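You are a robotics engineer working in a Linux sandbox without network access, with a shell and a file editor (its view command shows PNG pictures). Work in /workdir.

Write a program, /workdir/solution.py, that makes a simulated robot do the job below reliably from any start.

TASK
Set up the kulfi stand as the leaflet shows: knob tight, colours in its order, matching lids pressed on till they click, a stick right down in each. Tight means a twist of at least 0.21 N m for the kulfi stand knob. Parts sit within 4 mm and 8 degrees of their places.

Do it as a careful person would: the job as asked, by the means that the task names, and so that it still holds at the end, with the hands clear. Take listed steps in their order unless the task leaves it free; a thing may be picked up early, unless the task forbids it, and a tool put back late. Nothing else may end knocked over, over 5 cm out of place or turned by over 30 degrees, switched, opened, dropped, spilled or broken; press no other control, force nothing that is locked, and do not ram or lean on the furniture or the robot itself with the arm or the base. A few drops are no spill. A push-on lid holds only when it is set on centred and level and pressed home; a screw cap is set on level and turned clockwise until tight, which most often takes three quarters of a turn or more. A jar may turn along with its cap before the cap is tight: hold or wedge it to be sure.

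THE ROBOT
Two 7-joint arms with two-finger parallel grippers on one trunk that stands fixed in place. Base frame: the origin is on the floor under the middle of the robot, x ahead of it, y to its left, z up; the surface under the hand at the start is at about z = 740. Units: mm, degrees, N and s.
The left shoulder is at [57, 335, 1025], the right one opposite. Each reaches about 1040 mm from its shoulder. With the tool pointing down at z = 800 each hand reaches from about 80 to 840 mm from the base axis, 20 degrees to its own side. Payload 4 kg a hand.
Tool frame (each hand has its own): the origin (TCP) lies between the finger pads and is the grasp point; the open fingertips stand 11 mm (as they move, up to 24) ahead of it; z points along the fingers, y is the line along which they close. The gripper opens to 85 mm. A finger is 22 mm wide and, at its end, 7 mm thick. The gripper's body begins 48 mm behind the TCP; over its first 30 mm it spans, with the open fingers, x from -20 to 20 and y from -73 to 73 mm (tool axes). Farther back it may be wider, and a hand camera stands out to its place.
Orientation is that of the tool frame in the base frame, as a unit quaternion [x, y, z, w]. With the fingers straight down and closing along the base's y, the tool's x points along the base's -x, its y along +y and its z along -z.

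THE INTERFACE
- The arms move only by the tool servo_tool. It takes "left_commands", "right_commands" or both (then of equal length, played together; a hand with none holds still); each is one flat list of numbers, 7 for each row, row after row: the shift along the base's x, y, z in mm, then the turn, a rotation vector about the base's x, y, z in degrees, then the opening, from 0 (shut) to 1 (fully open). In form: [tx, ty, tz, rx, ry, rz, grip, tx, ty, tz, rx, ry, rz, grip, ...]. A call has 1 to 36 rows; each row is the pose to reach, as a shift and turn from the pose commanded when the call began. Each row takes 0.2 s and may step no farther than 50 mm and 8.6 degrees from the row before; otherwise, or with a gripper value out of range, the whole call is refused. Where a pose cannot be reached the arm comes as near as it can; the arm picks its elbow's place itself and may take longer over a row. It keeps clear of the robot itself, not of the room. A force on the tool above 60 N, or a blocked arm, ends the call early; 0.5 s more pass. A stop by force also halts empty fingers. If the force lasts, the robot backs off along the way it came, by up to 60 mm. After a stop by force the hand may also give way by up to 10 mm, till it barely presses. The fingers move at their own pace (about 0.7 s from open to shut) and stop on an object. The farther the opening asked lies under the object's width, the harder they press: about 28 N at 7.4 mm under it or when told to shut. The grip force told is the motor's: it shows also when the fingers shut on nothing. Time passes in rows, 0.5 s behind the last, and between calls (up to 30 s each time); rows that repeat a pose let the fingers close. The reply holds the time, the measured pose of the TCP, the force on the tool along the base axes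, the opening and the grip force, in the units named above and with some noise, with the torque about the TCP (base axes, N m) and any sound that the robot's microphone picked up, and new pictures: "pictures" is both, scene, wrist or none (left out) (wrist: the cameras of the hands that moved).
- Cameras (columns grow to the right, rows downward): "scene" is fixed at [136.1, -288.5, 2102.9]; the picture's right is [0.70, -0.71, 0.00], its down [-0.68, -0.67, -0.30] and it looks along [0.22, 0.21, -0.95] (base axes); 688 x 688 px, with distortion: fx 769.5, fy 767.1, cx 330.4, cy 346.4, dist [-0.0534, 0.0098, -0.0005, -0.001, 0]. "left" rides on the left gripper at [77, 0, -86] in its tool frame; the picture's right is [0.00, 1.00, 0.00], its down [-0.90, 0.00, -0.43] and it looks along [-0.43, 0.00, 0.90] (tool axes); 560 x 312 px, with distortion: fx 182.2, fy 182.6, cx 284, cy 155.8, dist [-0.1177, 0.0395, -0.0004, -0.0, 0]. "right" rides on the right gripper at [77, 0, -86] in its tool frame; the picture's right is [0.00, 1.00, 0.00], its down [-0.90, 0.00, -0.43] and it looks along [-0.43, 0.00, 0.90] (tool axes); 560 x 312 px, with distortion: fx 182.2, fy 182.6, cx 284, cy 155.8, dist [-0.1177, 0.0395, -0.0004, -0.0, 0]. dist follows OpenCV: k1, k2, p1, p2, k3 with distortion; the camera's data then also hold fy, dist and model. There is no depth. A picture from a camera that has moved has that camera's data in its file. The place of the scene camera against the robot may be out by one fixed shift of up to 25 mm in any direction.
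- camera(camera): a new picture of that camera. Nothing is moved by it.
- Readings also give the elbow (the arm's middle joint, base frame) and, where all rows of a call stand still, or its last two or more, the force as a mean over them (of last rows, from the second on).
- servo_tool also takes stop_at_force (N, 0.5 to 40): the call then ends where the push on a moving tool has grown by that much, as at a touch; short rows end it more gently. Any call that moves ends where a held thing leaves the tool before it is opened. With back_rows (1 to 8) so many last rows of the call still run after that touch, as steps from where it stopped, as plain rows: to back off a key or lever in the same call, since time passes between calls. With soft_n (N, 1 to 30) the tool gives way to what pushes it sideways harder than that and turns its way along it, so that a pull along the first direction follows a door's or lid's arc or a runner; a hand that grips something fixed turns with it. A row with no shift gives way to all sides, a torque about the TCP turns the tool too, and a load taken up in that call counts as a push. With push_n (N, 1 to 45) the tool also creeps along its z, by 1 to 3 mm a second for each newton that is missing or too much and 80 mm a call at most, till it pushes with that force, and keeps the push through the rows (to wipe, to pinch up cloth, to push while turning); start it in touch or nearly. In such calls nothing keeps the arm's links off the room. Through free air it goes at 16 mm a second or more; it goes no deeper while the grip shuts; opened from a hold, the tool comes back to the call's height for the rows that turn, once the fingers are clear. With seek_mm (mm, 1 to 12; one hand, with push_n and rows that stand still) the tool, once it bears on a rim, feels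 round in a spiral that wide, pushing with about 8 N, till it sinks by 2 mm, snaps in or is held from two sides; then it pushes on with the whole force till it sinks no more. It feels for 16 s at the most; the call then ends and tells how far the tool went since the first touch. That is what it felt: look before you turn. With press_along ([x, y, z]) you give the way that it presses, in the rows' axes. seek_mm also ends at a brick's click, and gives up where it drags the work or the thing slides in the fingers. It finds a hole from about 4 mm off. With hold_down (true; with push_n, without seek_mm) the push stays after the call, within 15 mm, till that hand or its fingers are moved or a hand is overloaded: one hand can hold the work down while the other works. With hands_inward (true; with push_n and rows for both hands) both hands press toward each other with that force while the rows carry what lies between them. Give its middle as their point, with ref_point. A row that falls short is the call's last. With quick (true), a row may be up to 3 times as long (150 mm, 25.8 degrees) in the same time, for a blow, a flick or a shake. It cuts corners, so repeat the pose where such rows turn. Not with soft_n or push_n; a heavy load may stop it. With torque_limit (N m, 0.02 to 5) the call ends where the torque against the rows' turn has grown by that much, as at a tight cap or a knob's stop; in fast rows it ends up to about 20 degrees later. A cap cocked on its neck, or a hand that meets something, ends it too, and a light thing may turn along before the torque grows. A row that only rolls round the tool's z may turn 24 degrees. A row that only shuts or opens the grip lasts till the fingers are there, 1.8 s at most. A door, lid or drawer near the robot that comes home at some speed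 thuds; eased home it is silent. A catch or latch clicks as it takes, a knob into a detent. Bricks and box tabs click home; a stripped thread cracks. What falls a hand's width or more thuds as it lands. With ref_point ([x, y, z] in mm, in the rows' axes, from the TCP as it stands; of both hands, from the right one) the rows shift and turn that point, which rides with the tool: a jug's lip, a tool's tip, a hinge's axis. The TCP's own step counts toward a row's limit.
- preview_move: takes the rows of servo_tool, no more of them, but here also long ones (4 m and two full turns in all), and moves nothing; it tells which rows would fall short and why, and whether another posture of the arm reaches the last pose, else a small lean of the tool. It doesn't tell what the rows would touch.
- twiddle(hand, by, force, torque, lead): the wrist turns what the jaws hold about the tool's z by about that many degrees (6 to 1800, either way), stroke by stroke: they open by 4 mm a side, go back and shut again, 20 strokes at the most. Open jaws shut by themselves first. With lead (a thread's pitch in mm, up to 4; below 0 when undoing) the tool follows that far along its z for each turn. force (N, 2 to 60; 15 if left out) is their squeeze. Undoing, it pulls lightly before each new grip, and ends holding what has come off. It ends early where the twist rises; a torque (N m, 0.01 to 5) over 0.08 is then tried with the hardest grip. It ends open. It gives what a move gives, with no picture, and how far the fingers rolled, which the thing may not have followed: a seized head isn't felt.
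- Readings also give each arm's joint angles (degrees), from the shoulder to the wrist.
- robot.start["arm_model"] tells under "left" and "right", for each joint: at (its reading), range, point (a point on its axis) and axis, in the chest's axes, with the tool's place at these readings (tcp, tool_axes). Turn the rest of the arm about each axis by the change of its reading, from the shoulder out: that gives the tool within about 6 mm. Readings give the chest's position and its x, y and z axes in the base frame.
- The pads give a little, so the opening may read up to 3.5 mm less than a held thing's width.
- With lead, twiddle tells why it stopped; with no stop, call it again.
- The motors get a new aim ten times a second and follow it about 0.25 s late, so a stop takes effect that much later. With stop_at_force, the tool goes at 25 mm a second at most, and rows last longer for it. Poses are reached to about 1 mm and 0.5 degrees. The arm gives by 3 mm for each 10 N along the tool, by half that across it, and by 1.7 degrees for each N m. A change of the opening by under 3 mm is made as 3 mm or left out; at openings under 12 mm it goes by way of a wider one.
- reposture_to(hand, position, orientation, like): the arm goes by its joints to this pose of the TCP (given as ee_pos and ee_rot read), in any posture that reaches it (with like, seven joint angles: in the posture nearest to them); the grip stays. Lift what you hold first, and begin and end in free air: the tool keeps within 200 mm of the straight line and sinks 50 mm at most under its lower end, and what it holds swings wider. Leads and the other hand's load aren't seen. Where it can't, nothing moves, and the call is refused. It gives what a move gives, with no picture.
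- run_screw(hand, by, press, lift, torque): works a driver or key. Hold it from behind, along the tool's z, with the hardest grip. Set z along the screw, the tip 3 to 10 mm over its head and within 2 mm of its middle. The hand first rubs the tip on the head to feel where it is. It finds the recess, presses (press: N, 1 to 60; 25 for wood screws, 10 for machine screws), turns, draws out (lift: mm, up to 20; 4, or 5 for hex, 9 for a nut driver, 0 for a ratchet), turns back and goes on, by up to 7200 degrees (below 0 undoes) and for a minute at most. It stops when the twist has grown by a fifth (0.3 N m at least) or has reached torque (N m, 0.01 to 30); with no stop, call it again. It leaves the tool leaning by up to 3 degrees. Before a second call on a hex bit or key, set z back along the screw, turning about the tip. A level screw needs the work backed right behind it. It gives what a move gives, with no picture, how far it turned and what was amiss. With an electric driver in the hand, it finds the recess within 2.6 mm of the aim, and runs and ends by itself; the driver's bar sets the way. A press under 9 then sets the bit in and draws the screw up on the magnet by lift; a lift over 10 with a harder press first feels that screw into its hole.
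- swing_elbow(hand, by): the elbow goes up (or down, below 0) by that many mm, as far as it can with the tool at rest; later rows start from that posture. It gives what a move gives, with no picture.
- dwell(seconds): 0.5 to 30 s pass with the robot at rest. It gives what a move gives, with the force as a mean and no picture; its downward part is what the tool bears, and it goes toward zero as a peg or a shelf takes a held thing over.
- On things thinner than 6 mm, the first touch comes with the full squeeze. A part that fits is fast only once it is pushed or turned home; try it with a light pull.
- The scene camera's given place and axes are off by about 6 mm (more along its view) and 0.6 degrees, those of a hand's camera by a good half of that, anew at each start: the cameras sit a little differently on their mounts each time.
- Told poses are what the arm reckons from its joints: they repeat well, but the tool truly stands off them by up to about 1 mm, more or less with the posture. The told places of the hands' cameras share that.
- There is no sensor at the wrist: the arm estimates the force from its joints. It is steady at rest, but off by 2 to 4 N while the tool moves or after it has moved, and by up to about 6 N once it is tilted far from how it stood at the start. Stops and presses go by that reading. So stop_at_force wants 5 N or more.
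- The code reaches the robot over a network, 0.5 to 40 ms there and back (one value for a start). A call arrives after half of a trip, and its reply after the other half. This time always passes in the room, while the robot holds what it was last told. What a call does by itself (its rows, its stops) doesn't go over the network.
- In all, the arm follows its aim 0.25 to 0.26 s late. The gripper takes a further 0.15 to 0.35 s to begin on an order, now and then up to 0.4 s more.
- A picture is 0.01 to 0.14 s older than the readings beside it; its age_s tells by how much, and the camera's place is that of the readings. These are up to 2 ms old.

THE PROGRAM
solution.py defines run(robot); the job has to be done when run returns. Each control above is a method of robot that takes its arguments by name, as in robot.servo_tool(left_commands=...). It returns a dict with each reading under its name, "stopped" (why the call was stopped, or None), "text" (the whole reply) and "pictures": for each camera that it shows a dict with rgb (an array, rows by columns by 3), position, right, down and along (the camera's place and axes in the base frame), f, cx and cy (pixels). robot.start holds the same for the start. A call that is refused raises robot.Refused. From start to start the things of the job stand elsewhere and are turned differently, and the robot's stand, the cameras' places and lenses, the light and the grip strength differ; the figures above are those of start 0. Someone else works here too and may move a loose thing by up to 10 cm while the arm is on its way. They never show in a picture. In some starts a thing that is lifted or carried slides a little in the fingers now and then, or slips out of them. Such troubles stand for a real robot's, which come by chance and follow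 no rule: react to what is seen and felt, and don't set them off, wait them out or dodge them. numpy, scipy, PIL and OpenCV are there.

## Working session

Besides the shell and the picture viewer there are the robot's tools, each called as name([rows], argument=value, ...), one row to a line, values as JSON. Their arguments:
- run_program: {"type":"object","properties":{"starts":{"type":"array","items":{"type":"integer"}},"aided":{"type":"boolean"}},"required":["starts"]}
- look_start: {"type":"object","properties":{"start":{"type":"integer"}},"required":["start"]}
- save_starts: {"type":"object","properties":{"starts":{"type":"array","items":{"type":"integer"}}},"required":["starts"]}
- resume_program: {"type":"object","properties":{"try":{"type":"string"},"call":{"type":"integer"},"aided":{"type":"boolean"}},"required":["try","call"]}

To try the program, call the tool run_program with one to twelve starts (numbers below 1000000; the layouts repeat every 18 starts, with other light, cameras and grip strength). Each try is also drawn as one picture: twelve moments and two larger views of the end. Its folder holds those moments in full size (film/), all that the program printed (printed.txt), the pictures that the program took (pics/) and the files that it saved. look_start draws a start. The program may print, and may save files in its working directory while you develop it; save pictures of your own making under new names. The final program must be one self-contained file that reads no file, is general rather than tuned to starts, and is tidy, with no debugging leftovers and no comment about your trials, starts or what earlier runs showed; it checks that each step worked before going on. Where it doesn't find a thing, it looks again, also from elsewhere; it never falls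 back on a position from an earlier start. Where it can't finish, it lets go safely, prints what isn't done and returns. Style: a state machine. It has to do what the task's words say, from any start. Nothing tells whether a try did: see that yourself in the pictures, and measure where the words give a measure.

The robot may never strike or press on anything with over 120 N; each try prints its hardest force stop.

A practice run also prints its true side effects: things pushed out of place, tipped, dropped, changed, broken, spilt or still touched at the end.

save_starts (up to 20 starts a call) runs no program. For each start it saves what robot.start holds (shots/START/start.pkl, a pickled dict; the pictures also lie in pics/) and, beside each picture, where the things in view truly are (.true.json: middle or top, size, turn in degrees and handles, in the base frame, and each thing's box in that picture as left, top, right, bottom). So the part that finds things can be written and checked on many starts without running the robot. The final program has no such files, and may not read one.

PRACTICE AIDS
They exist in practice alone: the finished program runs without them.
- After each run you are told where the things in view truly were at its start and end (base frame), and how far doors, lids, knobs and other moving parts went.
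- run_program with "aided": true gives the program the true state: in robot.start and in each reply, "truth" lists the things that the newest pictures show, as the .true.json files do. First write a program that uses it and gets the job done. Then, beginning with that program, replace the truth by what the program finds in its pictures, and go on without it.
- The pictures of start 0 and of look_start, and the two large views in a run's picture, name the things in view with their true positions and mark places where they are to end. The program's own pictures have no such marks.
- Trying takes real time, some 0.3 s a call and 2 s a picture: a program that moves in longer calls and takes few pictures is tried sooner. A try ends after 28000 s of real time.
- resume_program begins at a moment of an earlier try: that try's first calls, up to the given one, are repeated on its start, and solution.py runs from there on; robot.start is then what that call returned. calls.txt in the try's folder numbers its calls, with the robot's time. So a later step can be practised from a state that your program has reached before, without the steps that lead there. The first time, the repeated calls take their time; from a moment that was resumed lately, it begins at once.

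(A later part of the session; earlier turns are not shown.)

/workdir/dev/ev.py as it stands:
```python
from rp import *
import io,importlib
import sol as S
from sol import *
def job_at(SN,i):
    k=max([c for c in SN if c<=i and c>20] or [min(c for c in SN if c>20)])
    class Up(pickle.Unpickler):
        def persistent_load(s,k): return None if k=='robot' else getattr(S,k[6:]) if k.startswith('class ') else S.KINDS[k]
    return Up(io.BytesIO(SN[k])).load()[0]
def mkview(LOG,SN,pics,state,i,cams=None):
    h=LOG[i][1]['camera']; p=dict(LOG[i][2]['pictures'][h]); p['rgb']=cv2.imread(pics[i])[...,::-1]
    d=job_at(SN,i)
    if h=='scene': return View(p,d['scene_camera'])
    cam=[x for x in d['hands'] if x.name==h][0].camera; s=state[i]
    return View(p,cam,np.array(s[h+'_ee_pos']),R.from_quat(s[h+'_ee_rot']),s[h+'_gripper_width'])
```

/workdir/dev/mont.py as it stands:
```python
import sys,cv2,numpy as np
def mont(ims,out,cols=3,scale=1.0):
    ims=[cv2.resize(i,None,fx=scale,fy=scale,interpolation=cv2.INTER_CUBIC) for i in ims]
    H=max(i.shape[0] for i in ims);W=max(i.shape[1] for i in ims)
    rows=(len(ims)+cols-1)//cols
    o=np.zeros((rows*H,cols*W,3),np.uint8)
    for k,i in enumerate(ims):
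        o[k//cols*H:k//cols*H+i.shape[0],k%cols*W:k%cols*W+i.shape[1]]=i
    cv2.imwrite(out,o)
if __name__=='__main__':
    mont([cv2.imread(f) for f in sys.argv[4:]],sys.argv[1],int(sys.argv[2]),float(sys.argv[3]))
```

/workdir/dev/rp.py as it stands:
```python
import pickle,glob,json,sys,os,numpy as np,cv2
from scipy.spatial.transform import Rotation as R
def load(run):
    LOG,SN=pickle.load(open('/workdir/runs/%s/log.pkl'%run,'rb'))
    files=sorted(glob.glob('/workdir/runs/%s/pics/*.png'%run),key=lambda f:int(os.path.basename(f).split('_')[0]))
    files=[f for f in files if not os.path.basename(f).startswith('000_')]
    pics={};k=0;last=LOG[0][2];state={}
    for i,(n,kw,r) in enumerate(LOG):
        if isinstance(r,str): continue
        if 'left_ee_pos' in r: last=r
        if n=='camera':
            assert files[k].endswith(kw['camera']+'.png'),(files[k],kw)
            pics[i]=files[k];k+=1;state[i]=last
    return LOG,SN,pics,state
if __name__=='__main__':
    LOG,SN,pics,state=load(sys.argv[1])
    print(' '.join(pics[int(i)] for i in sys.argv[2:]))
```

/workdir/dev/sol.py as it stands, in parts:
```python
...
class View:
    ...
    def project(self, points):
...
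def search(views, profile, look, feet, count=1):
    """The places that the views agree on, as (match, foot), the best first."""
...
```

run_program(starts=[0,1,2,3,4,5], aided=true)

```text
start 0: the program ran to its end; ended at 333 s after 196 calls; force stops 0; side effects: none; picture: runs/019_start0/film.png
truly, at the start (base frame, mm): kulfi stand middle [540.0, -43.0, 780.0], turned -93.0 degrees; holed kulfi plate middle [541.0, 195.0, 748.0], turned -96.0 degrees; filled kulfi mould middle [353.0, 32.0, 782.0], turned 2.0 degrees; kulfi stick middle [679.0, -265.0, 813.0], turned -118.0 degrees; filled kulfi mould middle [452.0, 352.0, 782.0], turned 150.0 degrees; kulfi stick middle [662.0, -302.0, 813.0], turned -118.0 degrees; filled kulfi mould middle [279.0, 263.0, 782.0], turned 107.0 degrees; kulfi stick middle [642.0, -336.0, 813.0], turned -118.0 degrees; filled kulfi mould middle [352.0, 271.0, 782.0], turned 136.0 degrees; kulfi stick middle [624.0, -372.0, 813.0], turned -118.0 degrees; filled kulfi mould middle [320.0, 168.0, 782.0], turned 44.0 degrees; kulfi stick middle [605.0, -408.0, 813.0], turned -118.0 degrees; filled kulfi mould middle [395.0, 140.0, 782.0], turned 69.0 degrees; kulfi stick middle [585.0, -442.0, 813.0], turned -118.0 degrees; kulfi stand knob middle [391.0, -119.0, 753.0], turned -119.0 degrees; kulfi mould lid middle [343.0, -427.0, 749.0], turned -40.0 degrees
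truly, at the end (base frame, mm): kulfi stand middle [540.0, -43.0, 780.0], turned -93.0 degrees; holed kulfi plate middle [541.0, 195.0, 748.0], turned -96.0 degrees; filled kulfi mould middle [535.0, -306.0, 758.0], turned 52.0 degrees; kulfi stick middle [536.0, -147.0, 748.0], turned -142.0 degrees; filled kulfi mould middle [452.0, 352.0, 782.0], turned 150.0 degrees; kulfi stick middle [518.0, -384.0, 743.0], turned -2.0 degrees; filled kulfi mould middle [279.0, 263.0, 782.0], turned 107.0 degrees; kulfi stick middle [466.0, -206.0, 743.0], turned 33.0 degrees; filled kulfi mould middle [352.0, 271.0, 782.0], turned 136.0 degrees; kulfi stick middle [622.0, -370.0, 813.0], turned -118.0 degrees; filled kulfi mould middle [320.0, 168.0, 782.0], turned 44.0 degrees; kulfi stick middle [604.0, -406.0, 813.0], turned -118.0 degrees; filled kulfi mould middle [395.0, 140.0, 782.0], turned 69.0 degrees; kulfi stick middle [587.0, -442.0, 813.0], turned -120.0 degrees; kulfi stand knob middle [391.0, -119.0, 753.0], turned -119.0 degrees; kulfi mould lid middle [343.0, -427.0, 749.0], turned -40.0 degrees

start 1: the program ran to its end; ended at 332 s after 182 calls; force stops 0; side effects: none; picture: runs/019_start1/film.png
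truly, at the start (base frame, mm): kulfi stand middle [576.0, 39.0, 780.0], turned -95.0 degrees; holed kulfi plate middle [674.0, 364.0, 748.0], turned 9.0 degrees; filled kulfi mould middle [487.0, 317.0, 782.0], turned -163.0 degrees; kulfi stick middle [720.0, -71.0, 813.0], turned -76.0 degrees; filled kulfi mould middle [779.0, 57.0, 782.0], turned -166.0 degrees; kulfi stick middle [732.0, -110.0, 813.0], turned -76.0 degrees; filled kulfi mould middle [420.0, 312.0, 782.0], turned -169.0 degrees; kulfi stick middle [740.0, -149.0, 813.0], turned -76.0 degrees; filled kulfi mould middle [440.0, 404.0, 782.0], turned -18.0 degrees; kulfi stick middle [752.0, -188.0, 813.0], turned -76.0 degrees; filled kulfi mould middle [521.0, 201.0, 782.0], turned -128.0 degrees; kulfi stick middle [761.0, -227.0, 813.0], turned -76.0 degrees; filled kulfi mould middle [434.0, 163.0, 782.0], turned -3.0 degrees; kulfi stick middle [769.0, -265.0, 813.0], turned -76.0 degrees; kulfi stand knob middle [408.0, -47.0, 753.0], turned -126.0 degrees; kulfi mould lid middle [448.0, -268.0, 749.0], turned -164.0 degrees
truly, at the end (base frame, mm): kulfi stand middle [576.0, 39.0, 780.0], turned -95.0 degrees; holed kulfi plate middle [674.0, 365.0, 748.0], turned 9.0 degrees; filled kulfi mould middle [564.0, 277.0, 782.0], turned -164.0 degrees; kulfi stick middle [528.0, -345.0, 743.0], turned 0.0 degrees; kulfi stick middle [587.0, 84.0, 755.0], turned -179.0 degrees; filled kulfi mould middle [420.0, 312.0, 782.0], turned -169.0 degrees; kulfi stick middle [587.0, -229.0, 761.0], turned -35.0 degrees; filled kulfi mould middle [440.0, 404.0, 782.0], turned -18.0 degrees; kulfi stick middle [750.0, -188.0, 813.0], turned -76.0 degrees; filled kulfi mould middle [607.0, 350.0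, 761.0], turned 153.0 degrees; kulfi stick middle [760.0, -226.0, 813.0], turned -76.0 degrees; filled kulfi mould middle [434.0, 164.0, 782.0], turned -3.0 degrees; kulfi stick middle [769.0, -265.0, 813.0], turned -76.0 degrees; kulfi stand knob middle [585.0, 10.0, 763.0], turned 21.0 degrees; kulfi mould lid middle [448.0, -268.0, 749.0], turned -164.0 degrees; kulfi mould lid middle [472.0, 151.0, 751.0], turned -69.0 degrees

start 2: the program ran to its end; ended at 345 s after 192 calls; force stops 0; side effects: none; picture: runs/019_start2/film.png
truly, at the start (base frame, mm): kulfi stand middle [603.0, -18.0, 780.0], turned -90.0 degrees; holed kulfi plate middle [718.0, 204.0, 748.0], turned 176.0 degrees; filled kulfi mould middle [414.0, 174.0, 782.0], turned -176.0 degrees; kulfi stick middle [681.0, -160.0, 813.0], turned -72.0 degrees; filled kulfi mould middle [533.0, 205.0, 782.0], turned -89.0 degrees; kulfi stick middle [695.0, -198.0, 813.0], turned -72.0 degrees; filled kulfi mould middle [491.0, 385.0, 782.0], turned -24.0 degrees; kulfi stick middle [706.0, -236.0, 813.0], turned -72.0 degrees; filled kulfi mould middle [464.0, 72.0, 782.0], turned 143.0 degrees; kulfi stick middle [720.0, -274.0, 813.0], turned -72.0 degrees; filled kulfi mould middle [418.0, -80.0, 782.0], turned 93.0 degrees; kulfi stick middle [733.0, -312.0, 813.0], turned -72.0 degrees; filled kulfi mould middle [386.0, -215.0, 782.0], turned -147.0 degrees; kulfi stick middle [743.0, -350.0, 813.0], turned -72.0 degrees; kulfi stand knob middle [475.0, -99.0, 753.0], turned -80.0 degrees; kulfi mould lid middle [449.0, -313.0, 749.0], turned -73.0 degrees
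truly, at the end (base frame, mm): kulfi stand middle [603.0, -18.0, 780.0], turned -90.0 degrees; holed kulfi plate middle [718.0, 204.0, 748.0], turned 176.0 degrees; filled kulfi mould middle [414.0, 174.0, 782.0], turned -176.0 degrees; kulfi stick middle [651.0, -215.0, 743.0], turned -159.0 degrees; filled kulfi mould middle [532.0, 205.0, 782.0], turned -89.0 degrees; kulfi stick middle [618.0, -37.0, 753.0], turned -45.0 degrees; filled kulfi mould middle [491.0, 385.0, 782.0], turned -24.0 degrees; kulfi stick middle [672.0, -254.0, 743.0], turned -159.0 degrees; filled kulfi mould middle [548.0, -512.0, 758.0], turned 73.0 degrees; kulfi stick middle [720.0, -274.0, 813.0], turned -72.0 degrees; filled kulfi mould middle [533.0, -310.0, 782.0], turned 94.0 degrees; kulfi stick middle [733.0, -312.0, 813.0], turned -72.0 degrees; filled kulfi mould middle [386.0, -215.0, 782.0], turned -147.0 degrees; kulfi stick middle [743.0, -350.0, 813.0], turned -72.0 degrees; kulfi stand knob middle [704.0, 79.0, 755.0], turned 31.0 degrees; kulfi mould lid middle [449.0, -313.0, 749.0], turned -73.0 degrees

start 3: the program ran to its end; ended at 322 s after 191 calls; force stops 0; side effects: none; picture: runs/019_start3/film.png
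truly, at the start (base frame, mm): kulfi stand middle [512.0, -76.0, 780.0], turned -92.0 degrees; holed kulfi plate middle [566.0, 153.0, 748.0], turned -75.0 degrees; filled kulfi mould middle [355.0, 80.0, 782.0], turned -106.0 degrees; kulfi stick middle [617.0, -269.0, 813.0], turned -86.0 degrees; filled kulfi mould middle [314.0, -60.0, 782.0], turned 16.0 degrees; kulfi stick middle [621.0, -309.0, 813.0], turned -86.0 degrees; filled kulfi mould middle [473.0, 308.0, 782.0], turned 93.0 degrees; kulfi stick middle [623.0, -349.0, 813.0], turned -86.0 degrees; filled kulfi mould middle [406.0, 164.0, 782.0], turned 86.0 degrees; kulfi stick middle [628.0, -389.0, 813.0], turned -86.0 degrees; filled kulfi mould middle [360.0, 285.0, 782.0], turned 90.0 degrees; kulfi stick middle [631.0, -429.0, 813.0], turned -86.0 degrees; filled kulfi mould middle [339.0, 181.0, 782.0], turned 96.0 degrees; kulfi stick middle [632.0, -468.0, 813.0], turned -86.0 degrees; kulfi stand knob middle [380.0, -175.0, 753.0], turned 11.0 degrees; kulfi mould lid middle [412.0, -453.0, 749.0], turned -14.0 degrees
truly, at the end (base frame, mm): kulfi stand middle [512.0, -76.0, 780.0], turned -92.0 degrees; holed kulfi plate middle [566.0, 153.0, 748.0], turned -75.0 degrees; filled kulfi mould middle [384.0, -147.0, 757.0], turned -1.0 degrees; kulfi stick middle [487.0, -233.0, 743.0], turned -76.0 degrees; filled kulfi mould middle [314.0, -60.0, 782.0], turned 16.0 degrees; kulfi stick middle [362.0, -257.0, 743.0], turned -64.0 degrees; filled kulfi mould middle [473.0, 308.0, 782.0], turned 93.0 degrees; kulfi stick middle [476.0, -410.0, 743.0], turned 22.0 degrees; filled kulfi mould middle [406.0, 164.0, 782.0], turned 86.0 degrees; kulfi stick middle [626.0, -389.0, 813.0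], turned -86.0 degrees; filled kulfi mould middle [360.0, 285.0, 782.0], turned 90.0 degrees; kulfi stick middle [629.0, -428.0, 813.0], turned -86.0 degrees; filled kulfi mould middle [339.0, 181.0, 782.0], turned 96.0 degrees; kulfi stick middle [632.0, -468.0, 813.0], turned -86.0 degrees; kulfi stand knob middle [589.0, 87.0, 755.0], turned -15.0 degrees; kulfi mould lid middle [412.0, -453.0, 749.0], turned -14.0 degrees

start 4: the program ran to its end; ended at 329 s after 191 calls; force stops 0; side effects: none; picture: runs/019_start4/film.png
truly, at the start (base frame, mm): kulfi stand middle [566.0, 57.0, 780.0], turned -84.0 degrees; holed kulfi plate middle [716.0, 323.0, 748.0], turned -38.0 degrees; filled kulfi mould middle [456.0, 209.0, 782.0], turned -80.0 degrees; kulfi stick middle [742.0, -158.0, 813.0], turned -122.0 degrees; filled kulfi mould middle [444.0, 273.0, 782.0], turned 86.0 degrees; kulfi stick middle [721.0, -193.0, 813.0], turned -122.0 degrees; filled kulfi mould middle [358.0, 373.0, 782.0], turned 147.0 degrees; kulfi stick middle [699.0, -225.0, 813.0], turned -122.0 degrees; filled kulfi mould middle [434.0, 417.0, 782.0], turned 85.0 degrees; kulfi stick middle [679.0, -261.0, 813.0], turned -122.0 degrees; filled kulfi mould middle [476.0, 346.0, 782.0], turned -22.0 degrees; kulfi stick middle [657.0, -294.0, 813.0], turned -122.0 degrees; filled kulfi mould middle [352.0, 41.0, 782.0], turned 93.0 degrees; kulfi stick middle [635.0, -327.0, 813.0], turned -122.0 degrees; kulfi stand knob middle [385.0, 101.0, 753.0], turned -20.0 degrees; kulfi mould lid middle [396.0, -304.0, 749.0], turned -110.0 degrees
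truly, at the end (base frame, mm): kulfi stand middle [566.0, 57.0, 780.0], turned -84.0 degrees; holed kulfi plate middle [716.0, 323.0, 748.0], turned -38.0 degrees; filled kulfi mould middle [456.0, 209.0, 782.0], turned -80.0 degrees; kulfi stick middle [632.0, -285.0, 783.0], turned -128.0 degrees; filled kulfi mould middle [444.0, 273.0, 782.0], turned 86.0 degrees; kulfi stick middle [499.0, -307.0, 743.0], turned -11.0 degrees; filled kulfi mould middle [358.0, 373.0, 782.0], turned 147.0 degrees; kulfi stick middle [558.0, -108.0, 743.0], turned -114.0 degrees; filled kulfi mould middle [521.0, 248.0, 758.0], turned 34.0 degrees; kulfi stick middle [677.0, -259.0, 813.0], turned -122.0 degrees; filled kulfi mould middle [476.0, 346.0, 782.0], turned -22.0 degrees; kulfi stick middle [656.0, -293.0, 813.0], turned -122.0 degrees; filled kulfi mould middle [352.0, 41.0, 782.0], turned 93.0 degrees; kulfi stick middle [635.0, -327.0, 813.0], turned -122.0 degrees; kulfi stand knob middle [435.0, 172.0, 753.0], turned -153.0 degrees; kulfi mould lid middle [396.0, -304.0, 749.0], turned -110.0 degrees

start 5: the program ran to its end; ended at 261 s after 184 calls; force stops 0; side effects: none; picture: runs/019_start5/film.png
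truly, at the start (base frame, mm): kulfi stand middle [446.0, 80.0, 780.0], turned -91.0 degrees; holed kulfi plate middle [568.0, 344.0, 748.0], turned 172.0 degrees; filled kulfi mould middle [321.0, 328.0, 782.0], turned 3.0 degrees; kulfi stick middle [599.0, -1.0, 813.0], turned -81.0 degrees; filled kulfi mould middle [398.0, 469.0, 782.0], turned 118.0 degrees; kulfi stick middle [607.0, -41.0, 813.0], turned -81.0 degrees; filled kulfi mould middle [389.0, 353.0, 782.0], turned 88.0 degrees; kulfi stick middle [611.0, -80.0, 813.0], turned -81.0 degrees; filled kulfi mould middle [246.0, 326.0, 782.0], turned -90.0 degrees; kulfi stick middle [619.0, -120.0, 813.0], turned -81.0 degrees; filled kulfi mould middle [380.0, 241.0, 782.0], turned -56.0 degrees; kulfi stick middle [625.0, -159.0, 813.0], turned -81.0 degrees; filled kulfi mould middle [273.0, 188.0, 782.0], turned -136.0 degrees; kulfi stick middle [630.0, -199.0, 813.0], turned -81.0 degrees; kulfi stand knob middle [264.0, 117.0, 753.0], turned 157.0 degrees; kulfi mould lid middle [301.0, -275.0, 749.0], turned 122.0 degrees
truly, at the end (base frame, mm): kulfi stand middle [446.0, 80.0, 780.0], turned -91.0 degrees; holed kulfi plate middle [568.0, 344.0, 748.0], turned 172.0 degrees; filled kulfi mould middle [321.0, 328.0, 782.0], turned 3.0 degrees; kulfi stick middle [437.0, -2.0, 754.0], turned 147.0 degrees; filled kulfi mould middle [398.0, 469.0, 782.0], turned 118.0 degrees; kulfi stick middle [418.0, -21.0, 749.0], turned 177.0 degrees; filled kulfi mould middle [389.0, 353.0, 782.0], turned 88.0 degrees; kulfi stick middle [297.0, -133.0, 743.0], turned 86.0 degrees; filled kulfi mould middle [247.0, 326.0, 782.0], turned -92.0 degrees; kulfi stick middle [619.0, -120.0, 813.0],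 turned -81.0 degrees; filled kulfi mould middle [380.0, 241.0, 782.0], turned -56.0 degrees; kulfi stick middle [624.0, -160.0, 813.0], turned -81.0 degrees; filled kulfi mould middle [273.0, 188.0, 782.0], turned -136.0 degrees; kulfi stick middle [630.0, -199.0, 813.0], turned -81.0 degrees; kulfi stand knob middle [541.0, -170.0, 753.0], turned 27.0 degrees; kulfi mould lid middle [301.0, -275.0, 749.0], turned 122.0 degrees
```

```bash
cd /workdir/dev; for k in 0 1 2 3 4 5; do echo "== $k"; grep -h "ODD" ../runs/019_start$k/notes.txt | sed 's/.*ODD //; s/kulfi //; s/\.0//g' ; done; grep -h "PREVIEW" ../runs/019_start0/notes.txt | cut -c1-900; grep -h CLOSE ../runs/019_start1/notes.txt | cut -c1-80
```

```text
== 0
filled mould [535, -306, 758] 84 520 [727, 788]
stick [536, -147, 748] 85 -1420 [739, 758]
stick [518, -384, 743] 90 -20 [739, 746]
stick [466, -206, 743] 90 330 [740, 745]
stand knob [391, -119, 753] 0 -1190 [740, 766]
== 1
stick [528, -345, 743] 90 00 [739, 746]
stick [587, 84, 755] 86 -1790 [747, 762]
stick [587, -229, 761] 90 -350 [757, 765]
stand knob [585, 10, 763] 89 210 [741, 785]
filled mould [607, 350, 761] 84 1530 [727, 795]
== 2
stick [651, -215, 743] 90 -1590 [740, 746]
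stick [618, -37, 753] 88 -450 [747, 759]
stick [672, -254, 743] 90 -1590 [739, 746]
filled mould [548, -512, 758] 84 730 [731, 785]
stand knob [704, 79, 755] 89 310 [733, 777]
== 3
filled mould [384, -147, 757] 85 -10 [728, 787]
stick [487, -233, 743] 90 -760 [739, 746]
stick [362, -257, 743] 90 -640 [739, 746]
stick [476, -410, 743] 90 220 [739, 746]
stand knob [589, 87, 755] 89 -150 [733, 777]
== 4
stick [632, -285, 783] 90 -1280 [780, 785]
stick [499, -307, 743] 90 -110 [739, 746]
stick [558, -108, 743] 90 -1140 [739, 746]
filled mould [521, 248, 758] 84 340 [725, 790]
stand knob [435, 172, 753] 180 -1530 [740, 766]
== 5
stick [437, -2, 754] 100 1470 [739, 768]
stick [418, -21, 749] 84 1770 [739, 759]
stick [297, -133, 743] 90 860 [739, 746]
stand knob [541, -170, 753] 180 270 [740, 766]
 332.6 #195 PREVIEW {'stopped': None, 'text': 'right hand would fall short: row 1 (row 1: joint 4 at its end (1 is at the shoulder); short by 308.0 mm and 0.0 degrees; no clear posture reaches the last pose from here)', 'right hand would fall short': 'row 1 (row 1: joint 4 at its end (1 is at the shoulder); short by 308.0 mm and 0.0 degrees; no clear posture reaches the last pose from here)', 'truth': [{'name': 'kulfi stand', 'centre': [540.0, -43.0, 780.0], 'size': [176.0, 176.0, 81.0], 'yaw': -93.0, 'tilt': 0, 'foot_top_z': [740.0, 821.0]}, {'name': 'holed kulfi plate', 'centre': [541.0, 195.0, 748.0], 'size': [177.0, 176.0, 16.0], 'yaw': -96.0, 'tilt': 0, 'foot_top_z': [740.0, 756.0]}, {'name': 'filled kulfi mould', 'centre': [535.0, -306.0, 758.0], 'size': [42.0, 42.0, 85.0], 'yaw': 52.0, 'tilt': 84, 'foot_top_z': [727.0, 788.0]}, {'name': 'kulfi stick', 'centre': [536.0, -147.0, 748
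 332.6 #196 PREVIEW {'stopped': None, 'text': 'every row is in reach', 'every row is in reach': '', 'truth': [{'name': 'kulfi stand', 'centre': [540.0, -43.0, 780.0], 'size': [176.0, 176.0, 81.0], 'yaw': -93.0, 'tilt': 0, 'foot_top_z': [740.0, 821.0]}, {'name': 'holed kulfi plate', 'centre': [541.0, 195.0, 748.0], 'size': [177.0, 176.0, 16.0], 'yaw': -96.0, 'tilt': 0, 'foot_top_z': [740.0, 756.0]}, {'name': 'filled kulfi mould', 'centre': [535.0, -306.0, 758.0], 'size': [42.0, 42.0, 85.0], 'yaw': 52.0, 'tilt': 84, 'foot_top_z': [727.0, 788.0]}, {'name': 'kulfi stick', 'centre': [536.0, -147.0, 748.0], 'size': [6.0, 5.0, 130.0], 'yaw': -142.0, 'tilt': 85, 'foot_top_z': [739.0, 758.0]}, {'name': 'filled kulfi mould', 'centre': [452.0, 352.0, 782.0], 'size': [42.0, 42.0, 85.0], 'yaw': 150.0, 'tilt': 0, 'foot_top_z': [740.0, 825.0]}, {'name': 'kulfi stick', 'centre': [518.0, -384.0, 743.0], 
 271.7 #149 CLOSE kulfi stick [528.0, -345.0, 743.0] 90
 281.5 #155 CLOSE kulfi stick [587.0, -229.0, 761.0] 90
 297.5 #162 CLOSE kulfi stand knob [585.0, 10.0, 763.0] 89
 308.8 #168 CLOSE kulfi stick [587.0, 84.0, 755.0] 86
 320.4 #174 CLOSE filled kulfi mould [607.0, 350.0, 761.0] 84
```

```bash
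cd /workdir/dev; cat > v19.py <<'EOF'
from ev import *
from mont import mont
import re
def data(k):
    run='019_start%d'%k; L=load(run); notes=open('/workdir/runs/%s/notes.txt'%run).read().splitlines()
    s0=[int(re.search(r'#(\d+)',l).group(1)) for l in notes if 'SURVEYVIEWS' in l][0]
    cams=[i for i in sorted(L[2]) if i>s0]
    survey=cams[:5]; close=[]
    marks=[(int(re.search(r'#(\d+)',l).group(1)),l) for l in notes if 'CLOSE' in l]
    for n,(c,l) in enumerate(marks):
        end=marks[n+1][0] if n+1<len(marks) else 9999
        m=re.search(r'CLOSE (.*) (\[.*\]) (\d+)',l)
        close.append((m.group(1),np.array(eval(m.group(2))),int(m.group(3)),[i for i in cams if c<i<=end]))
    return L,survey,close
if __name__=='__main__':
    ims=[];kn=[]
    for k in range(6):
        L,survey,close=data(k)
        ims.append(cv2.imread(L[2][survey[0]])[150:640,120:620])
        for name,c,t,idx in close:
            if 'knob' in name:
                for i in idx:
                    v=mkview(*L,i); p=v.project(c).astype(int)
                    kn.append(cv2.imread(L[2][i])[p[1]-22:p[1]+22,p[0]-22:p[0]+22])
    mont(ims,'/tmp/a.png',3,1.0); mont(kn,'/tmp/b.png',9,3.5)
EOF
python v19.py
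```

```text
Traceback (most recent call last):
  File "/workdir/dev/v19.py", line 25, in <module>
    mont(ims,'/tmp/a.png',3,1.0); mont(kn,'/tmp/b.png',9,3.5)
                                  ~~~~^^^^^^^^^^^^^^^^^^^^^^^
  File "/workdir/dev/mont.py", line 3, in mont
    ims=[cv2.resize(i,None,fx=scale,fy=scale,interpolation=cv2.INTER_CUBIC) for i in ims]
         ~~~~~~~~~~^^^^^^^^^^^^^^^^^^^^^^^^^^^^^^^^^^^^^^^^^^^^^^^^^^^^^^^^
cv2.error: OpenCV(4.12.0) /io/opencv/modules/imgproc/src/resize.cpp:4208: error: (-215:Assertion failed) !ssize.empty() in function 'resize'
```

View /tmp/a.png

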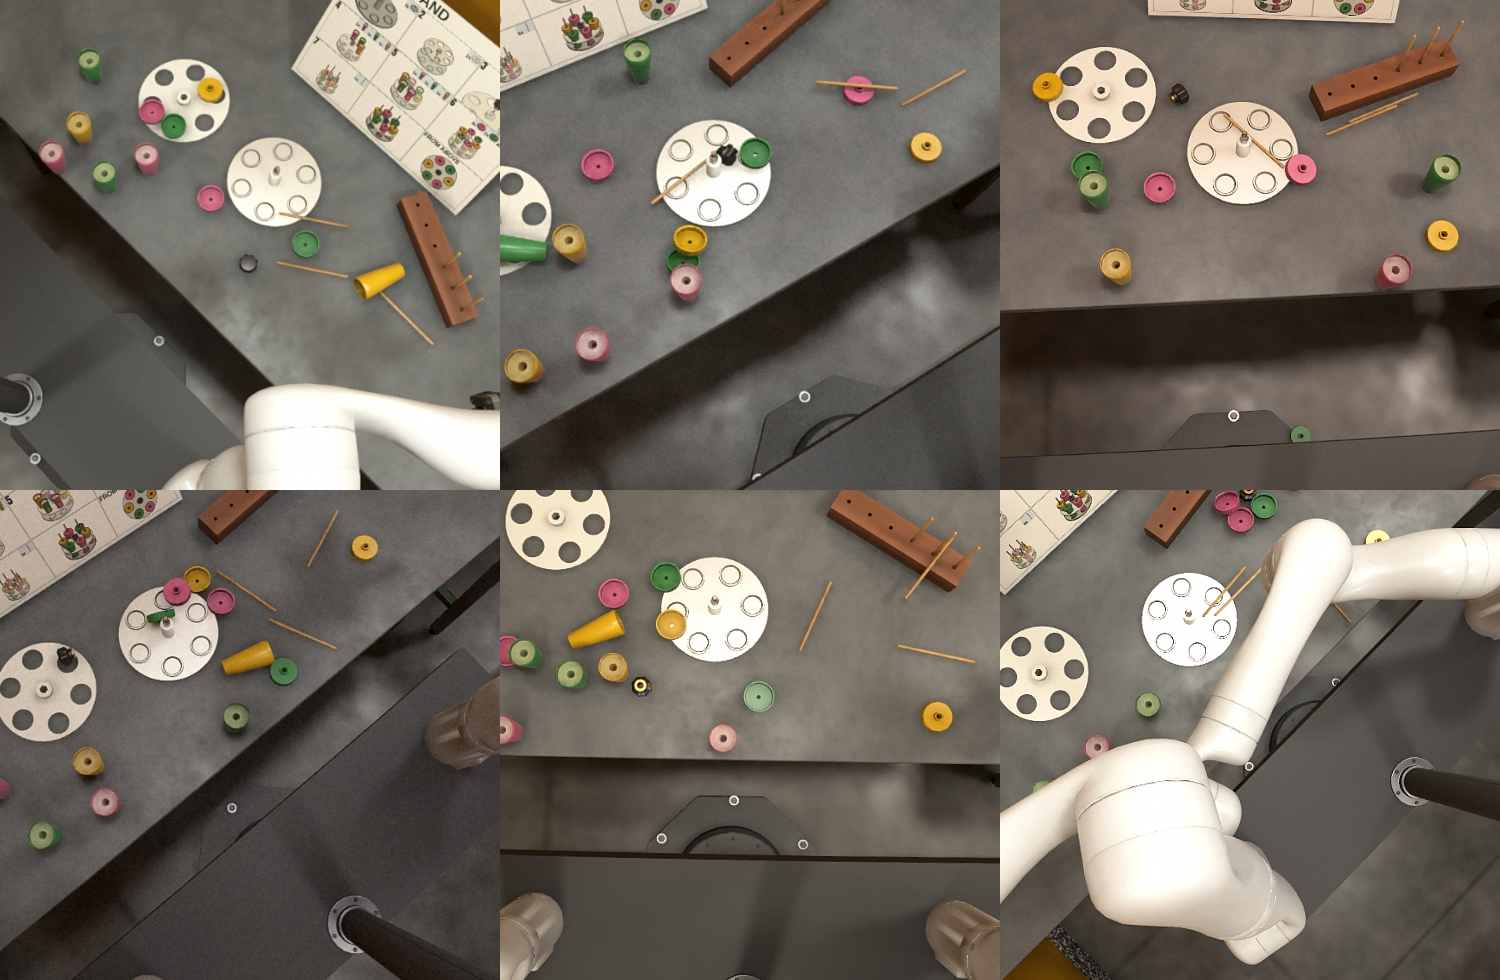

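View /tmp/b.png

```text
The path /tmp/b.png does not exist. Please provide a valid path.
```

```bash
cd /workdir/dev; sed -i 's/kn.append(cv2.imread(L\[2\]\[i\])\[p\[1\]-22:p\[1\]+22,p\[0\]-22:p\[0\]+22\])/kn.append(cv2.getRectSubPix(cv2.imread(L[2][i]),(44,44),(float(p[0]),float(p[1]))))/' v19.py; python v19.py; tail -32 ../runs/019_start5/notes.txt | cut -c1-230 | grep -v "ODD\|PREVIEW"; grep -n "STOP\|trouble\|  !" ../runs/019_start5/notes.txt | cut -c1-200 | head
```

```text
 251.4 #158 CLOSE kulfi stand knob [541.0, -170.0, 753.0] 180
 252.2 #159   ! {'right hand out of reach, approached as far as the arm can': 'row 1 (row 1: the arm would meet the other arm; short by 10.0 mm and 0.0 degrees)'}
 252.2 #160   ! {'taken': ''}
 252.9 #161   ! {'right hand out of reach, approached as far as the arm can': 'row 1 (row 1: the arm would meet the other arm; short by 13.0 mm and 0.0 degrees)'}
 252.9 #162   ! {'taken': ''}
 253.7 #163   ! {'right hand out of reach, approached as far as the arm can': 'row 1 (row 1: the arm would meet the other arm; short by 13.0 mm and 0.0 degrees)'}
 253.7 #164   ! {'taken': ''}
 253.7 #164 CLOSE kulfi stick [297.0, -133.0, 743.0] 90
 254.4 #165   ! {'right hand out of reach, approached as far as the arm can': 'row 1 (row 1: the arm would meet the other arm; short by 13.0 mm and 0.0 degrees)'}
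 254.4 #166   ! {'taken': ''}
 255.2 #167   ! {'right hand out of reach, approached as far as the arm can': 'row 1 (row 1: the arm would meet the other arm; short by 13.0 mm and 0.0 degrees)'}
 255.2 #168   ! {'taken': ''}
 256.0 #169   ! {'right hand out of reach, approached as far as the arm can': 'row 1 (row 1: the arm would meet the other arm; short by 13.0 mm and 0.0 degrees)'}
 256.0 #170   ! {'taken': ''}
 256.0 #170 CLOSE kulfi stick [418.0, -21.0, 749.0] 84
 256.7 #171   ! {'right hand out of reach, approached as far as the arm can': 'row 1 (row 1: the arm would meet the other arm; short by 13.0 mm and 0.0 degrees)'}
 256.7 #172   ! {'taken': ''}
 257.5 #173   ! {'right hand out of reach, approached as far as the arm can': 'row 1 (row 1: the arm would meet the other arm; short by 13.0 mm and 0.0 degrees)'}
 257.5 #174   ! {'taken': ''}
 258.2 #175   ! {'right hand out of reach, approached as far as the arm can': 'row 1 (row 1: the arm would meet the other arm; short by 13.0 mm and 0.0 degrees)'}
 258.2 #176   ! {'taken': ''}
 258.2 #176 CLOSE kulfi stick [437.0, -2.0, 754.0] 100
 259.0 #177   ! {'right hand out of reach, approached as far as the arm can': 'row 1 (row 1: the arm would meet the other arm; short by 13.0 mm and 0.0 degrees)'}
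 259.0 #178   ! {'taken': ''}
 259.7 #179   ! {'right hand out of reach, approached as far as the arm can': 'row 1 (row 1: the arm would meet the other arm; short by 13.0 mm and 0.0 degrees)'}
 259.7 #180   ! {'taken': ''}
 260.5 #181   ! {'right hand out of reach, approached as far as the arm can': 'row 1 (row 1: the arm would meet the other arm; short by 13.0 mm and 0.0 degrees)'}
 260.5 #182   ! {'taken': ''}
 260.5 #183   ! {'right hand would fall short': 'row 1 (row 1: joint 4 at its end (1 is at the shoulder); short by 657.0 mm and 0.0 degrees; no clear posture reaches the last pose from here)'}
 260.5 #184   ! {'right hand would fall short': 'row 1, 2 (row 1: the arm would meet the other arm; short by 20.0 mm and 0.0 degrees; another posture of the arm reaches the last pose)'}
1:  16.2 #4   ! {'taken': ''}
2:  18.9 #6   ! {'taken': ''}
3:  21.2 #8   ! {'taken': ''}
4:  26.1 #10   ! {'taken': ''}
5:  29.7 #12   ! {'taken': ''}
6:  33.2 #14   ! {'taken': ''}
8:  39.9 #17   ! {'taken': ''}
9:  42.3 #19   ! {'taken': ''}
10:  46.9 #21   ! {'taken': ''}
11:  50.5 #23   ! {'taken': ''}
```

View /tmp/b.png

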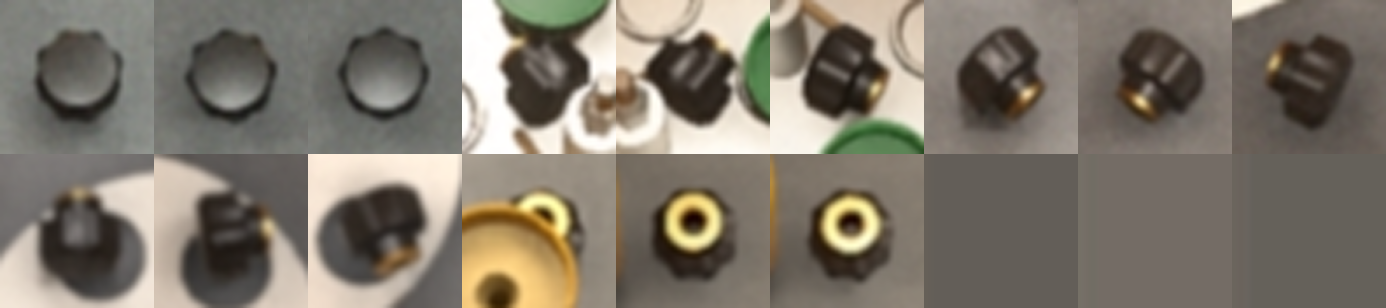

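```bash
cd /workdir/dev; grep -v "taken" ../runs/019_start5/notes.txt | grep -n "  !\|DROP\|SURVEYV\|plan" | head -34 | cut -c1-220 | tail -16; python - <<'EOF'
from rp import *
LOG,SN,pics,state=load('019_start5')
for i in range(128,152):
    n,kw,r=LOG[i]
    if n=='servo_tool':
        h=[k for k in kw if 'commands' in k][0][:-9]
        print(i,h,r[h+'_ee_pos'],r[h+'_joint angles'],r[h+'_elbow'])
EOF
```

```text
75: 179.2 #100 DROP lid green [ 393.3 -128.5  876.3] 0.05
76: 180.5 #101   ! {'heard': 'thud'}
77: 181.8 #102 plan stick 0 cost 0.49 right lean 10.00 heading 20.00 from [598.14  -1.28 748.  ]
82: 191.5 #108 DROP stick wood [436.   33.5 985.1] 10.00
83: 194.6 #110 plan stick 0 cost 0.49 right lean 10.00 heading 20.00 from [605.68 -40.71 748.  ]
88: 203.9 #116 DROP stick wood [422.7 -87.6 985.1] 10.11
89: 205.4 #117   ! {'heard': 'thud'}
90: 206.7 #118 plan stick 0 cost 0.48 right lean 10.00 heading 20.00 from [612.44 -80.52 748.  ]
95: 216.6 #124 DROP stick wood [ 364.3 -144.3  985.1] 10.15
96: 218.1 #125   ! {'heard': 'thud'}
97: 219.4 #126 plan mould 0 cost 0.59 right lean 10.00 heading 70.00 from [244.35 326.   740.  ]
98: 222.9 #127   ! {'right hand out of reach, approached as far as the arm can': 'row 13 (row 13: the arm would meet the other arm; short by 24.0 mm and 2.0 degrees)'}
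100: 223.7 #129   ! {'right hand out of reach, approached as far as the arm can': 'row 1 (row 1: the arm would meet the other arm; short by 9.0 mm and 1.0 degrees)'}
101: 227.5 #130   ! {'right hand out of reach, approached as far as the arm can': 'row 7 (row 7: the arm would meet the other arm; short by 4.0 mm and 0.0 degrees)'}
103: 228.2 #131   ! {'right hand out of reach, approached as far as the arm can': 'row 1 (row 1: the arm would meet the other arm; short by 10.0 mm and 0.0 degrees)'}
104: 228.2 #131 plan mould 0 cost 0.61 right lean 10.00 heading 70.00 from [246.67 326.15 740.  ]
129 right [253.7, 287.9, 882.8] [55.9, 53.0, -38.9, 64.7, 36.3, 64.0, -28.3] [253.0, -56.8, 1281.0]
130 right [250.4, 302.9, 860.6] [47.9, 77.2, -90.7, 62.4, 85.5, 89.6, -43.3] [342.9, -35.1, 1124.2]
131 right [250.5, 302.9, 860.8] [47.8, 77.2, -90.7, 62.4, 85.5, 89.6, -43.3] [342.9, -35.1, 1124.2]
132 right [250.5, 302.9, 860.9] [47.8, 77.2, -90.7, 62.4, 85.5, 89.6, -43.3] [342.9, -35.1, 1124.2]
134 right [250.5, 302.9, 860.9] [47.8, 77.2, -90.7, 62.4, 85.5, 89.6, -43.3] [342.9, -35.1, 1124.2]
135 right [245.4, 324.4, 829.7] [50.4, 80.2, -89.6, 58.8, 87.7, 87.3, -39.1] [333.1, -19.1, 1102.9]
136 right [245.4, 324.4, 829.9] [50.4, 80.2, -89.6, 58.9, 87.7, 87.3, -39.1] [333.1, -19.1, 1102.9]
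138 right [245.5, 324.2, 836.0] [50.5, 79.6, -89.7, 58.6, 87.3, 87.6, -38.9] [331.9, -19.0, 1107.0]
139 right [246.3, 324.9, 836.2] [50.1, 79.7, -89.8, 58.8, 87.2, 87.3, -38.9] [334.1, -21.0, 1106.9]
140 right [246.3, 324.9, 836.1] [50.1, 79.7, -89.8, 58.8, 87.2, 87.3, -38.9] [334.1, -21.2, 1106.0]
141 right [246.2, 324.9, 836.1] [50.1, 79.7, -89.8, 58.8, 87.2, 87.3, -38.9] [334.1, -21.2, 1106.0]
143 right [246.3, 324.9, 836.1] [50.1, 79.7, -89.8, 58.8, 87.2, 87.3, -38.9] [334.1, -21.2, 1106.0]
145 right [246.3, 324.9, 836.1] [50.1, 79.7, -89.8, 58.8, 87.2, 87.3, -38.9] [334.1, -21.2, 1106.0]
146 right [246.3, 324.9, 836.1] [50.1, 79.7, -89.8, 58.8, 87.2, 87.3, -38.9] [334.1, -21.2, 1106.0]
147 right [246.2, 324.9, 836.1] [50.1, 79.7, -89.8, 58.8, 87.2, 87.3, -38.9] [334.1, -21.2, 1106.0]
149 right [246.2, 324.9, 836.1] [50.1, 79.7, -89.8, 58.8, 87.2, 87.3, -38.9] [334.1, -21.2, 1106.0]
151 right [246.3, 324.9, 836.1] [50.1, 79.7, -89.8, 58.8, 87.2, 87.3, -38.9] [334.1, -21.2, 1106.0]
```

```bash
cd /workdir; grep -h "out of reach" runs/01[0-6]_*/notes.txt | cut -c1-220 | head -20; echo; for k in 0 1 2 3 4; do grep -h "out of reach" runs/019_start$k/notes.txt | cut -c1-200 | sed 's/approached as far as the arm can//' | head -5; done; grep -h "left the tool" runs/015*/notes.txt | head -3; grep -h "set down lid" runs/015*/notes.txt | awk '{print $7}' | tr '\n' ' '; echo;  grep -h "set down stick" runs/015*/notes.txt | awk '{print $7}' | tr '\n' ' '; echo; grep -h "set down knob" runs/01[15]*/notes.txt | awk '{print $7}' | tr '\n' ' '; echo; grep -h "press home" runs/01*/notes.txt | head -5
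```

```text
 305.1 #179   ! {'right hand out of reach, ': 'row 10 (row 10: joint 4 at its end (1 is at the shoulder); short by 9.0 mm and 4.0 degrees)'}
 329.2 #191   ! {'right hand out of reach, ': 'row 9 (row 9: joint 4 at its end (1 is at the shoulder); short by 14.0 mm and 7.0 degrees)'}
 332.6 #193   ! {'right hand out of reach, ': 'row 3 (row 3: joint 4 at its end (1 is at the shoulder); short by 12.0 mm and 7.0 degrees)'}
  67.6 #28   ! {'left hand out of reach, ': 'row 6 (row 6: joint 6 at its end (1 is at the shoulder); short by 7.0 mm and 0.0 degrees)'}
 272.7 #160   ! {'right hand out of reach, ': 'row 9 (row 9: joint 4 at its end (1 is at the shoulder); short by 8.0 mm and 4.0 degrees)'}
 280.2 #164   ! {'right hand out of reach, ': 'row 9 (row 9: joint 4 at its end (1 is at the shoulder); short by 19.0 mm and 6.0 degrees)'}
 281.0 #166   ! {'right hand out of reach, ': 'row 1 (row 1: joint 4 at its end (1 is at the shoulder); short by 14.0 mm and 0.0 degrees)'}
 293.0 #173   ! {'right hand out of reach, ': 'row 10 (row 10: joint 4 at its end (1 is at the shoulder); short by 4.0 mm and 2.0 degrees)'}
 304.1 #177   ! {'right hand out of reach, ': 'row 18 (row 18: joint 6, 7 at its end (1 is at the shoulder); short by 15.0 mm and 6.0 degrees)'}
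 278.9 #161   ! {'right hand out of reach, ': 'row 11 (row 11: joint 4 at its end (1 is at the shoulder); short by 7.0 mm and 3.0 degrees)'}
 318.6 #180   ! {'left hand out of reach, ': 'row 10 (row 10: joint 4 at its end (1 is at the shoulder); short by 15.0 mm and 7.0 degrees)'}
 319.5 #182   ! {'left hand out of reach, ': 'row 2 (row 2: joint 4 at its end (1 is at the shoulder); short by 5.0 mm and 3.0 degrees)'}
 256.9 #131   STOP stopped in row 15 (left hand): the held thing left the tool; the commanded pose is now the measured one
 442.8 #256   STOP stopped in row 4 (left hand): the held thing left the tool; the commanded pose is now the measured one
 726.8 #466   STOP stopped in row 5 (right hand): the held thing left the tool; the commanded pose is now the measured one
2.85 2.31 2.15 2.00 2.68 2.31 2.39 2.30 1.96 2.49 2.28 1.83 1.68 0.97 3.60 2.74 5.92 8.04 3.54 2.61 2.08 2.05 1.70 1.13 2.00 1.36 
0.20 -0.09 -0.10 -0.02 0.10 -0.11 -0.02 0.05 -0.23 0.17 0.16 0.02 -0.22 -0.13 -0.21 -0.02 -0.10 -0.36 -0.28 -0.40 -0.11 -0.42 -0.09 
0.00 0.60 -0.10 0.10 0.10 -0.00 4.10 -0.00 1.50 0.10 0.50 
 431.8 #247 press home True [ 1.11 -0.38  1.87]
 494.1 #289 press home True [-0.58  0.82  2.27]
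 522.6 #310 press home True [1.24 0.15 2.07]
 547.0 #330 press home True [0.29 0.23 2.57]
 370.9 #209 press home True [0.07 0.02 2.77]
```

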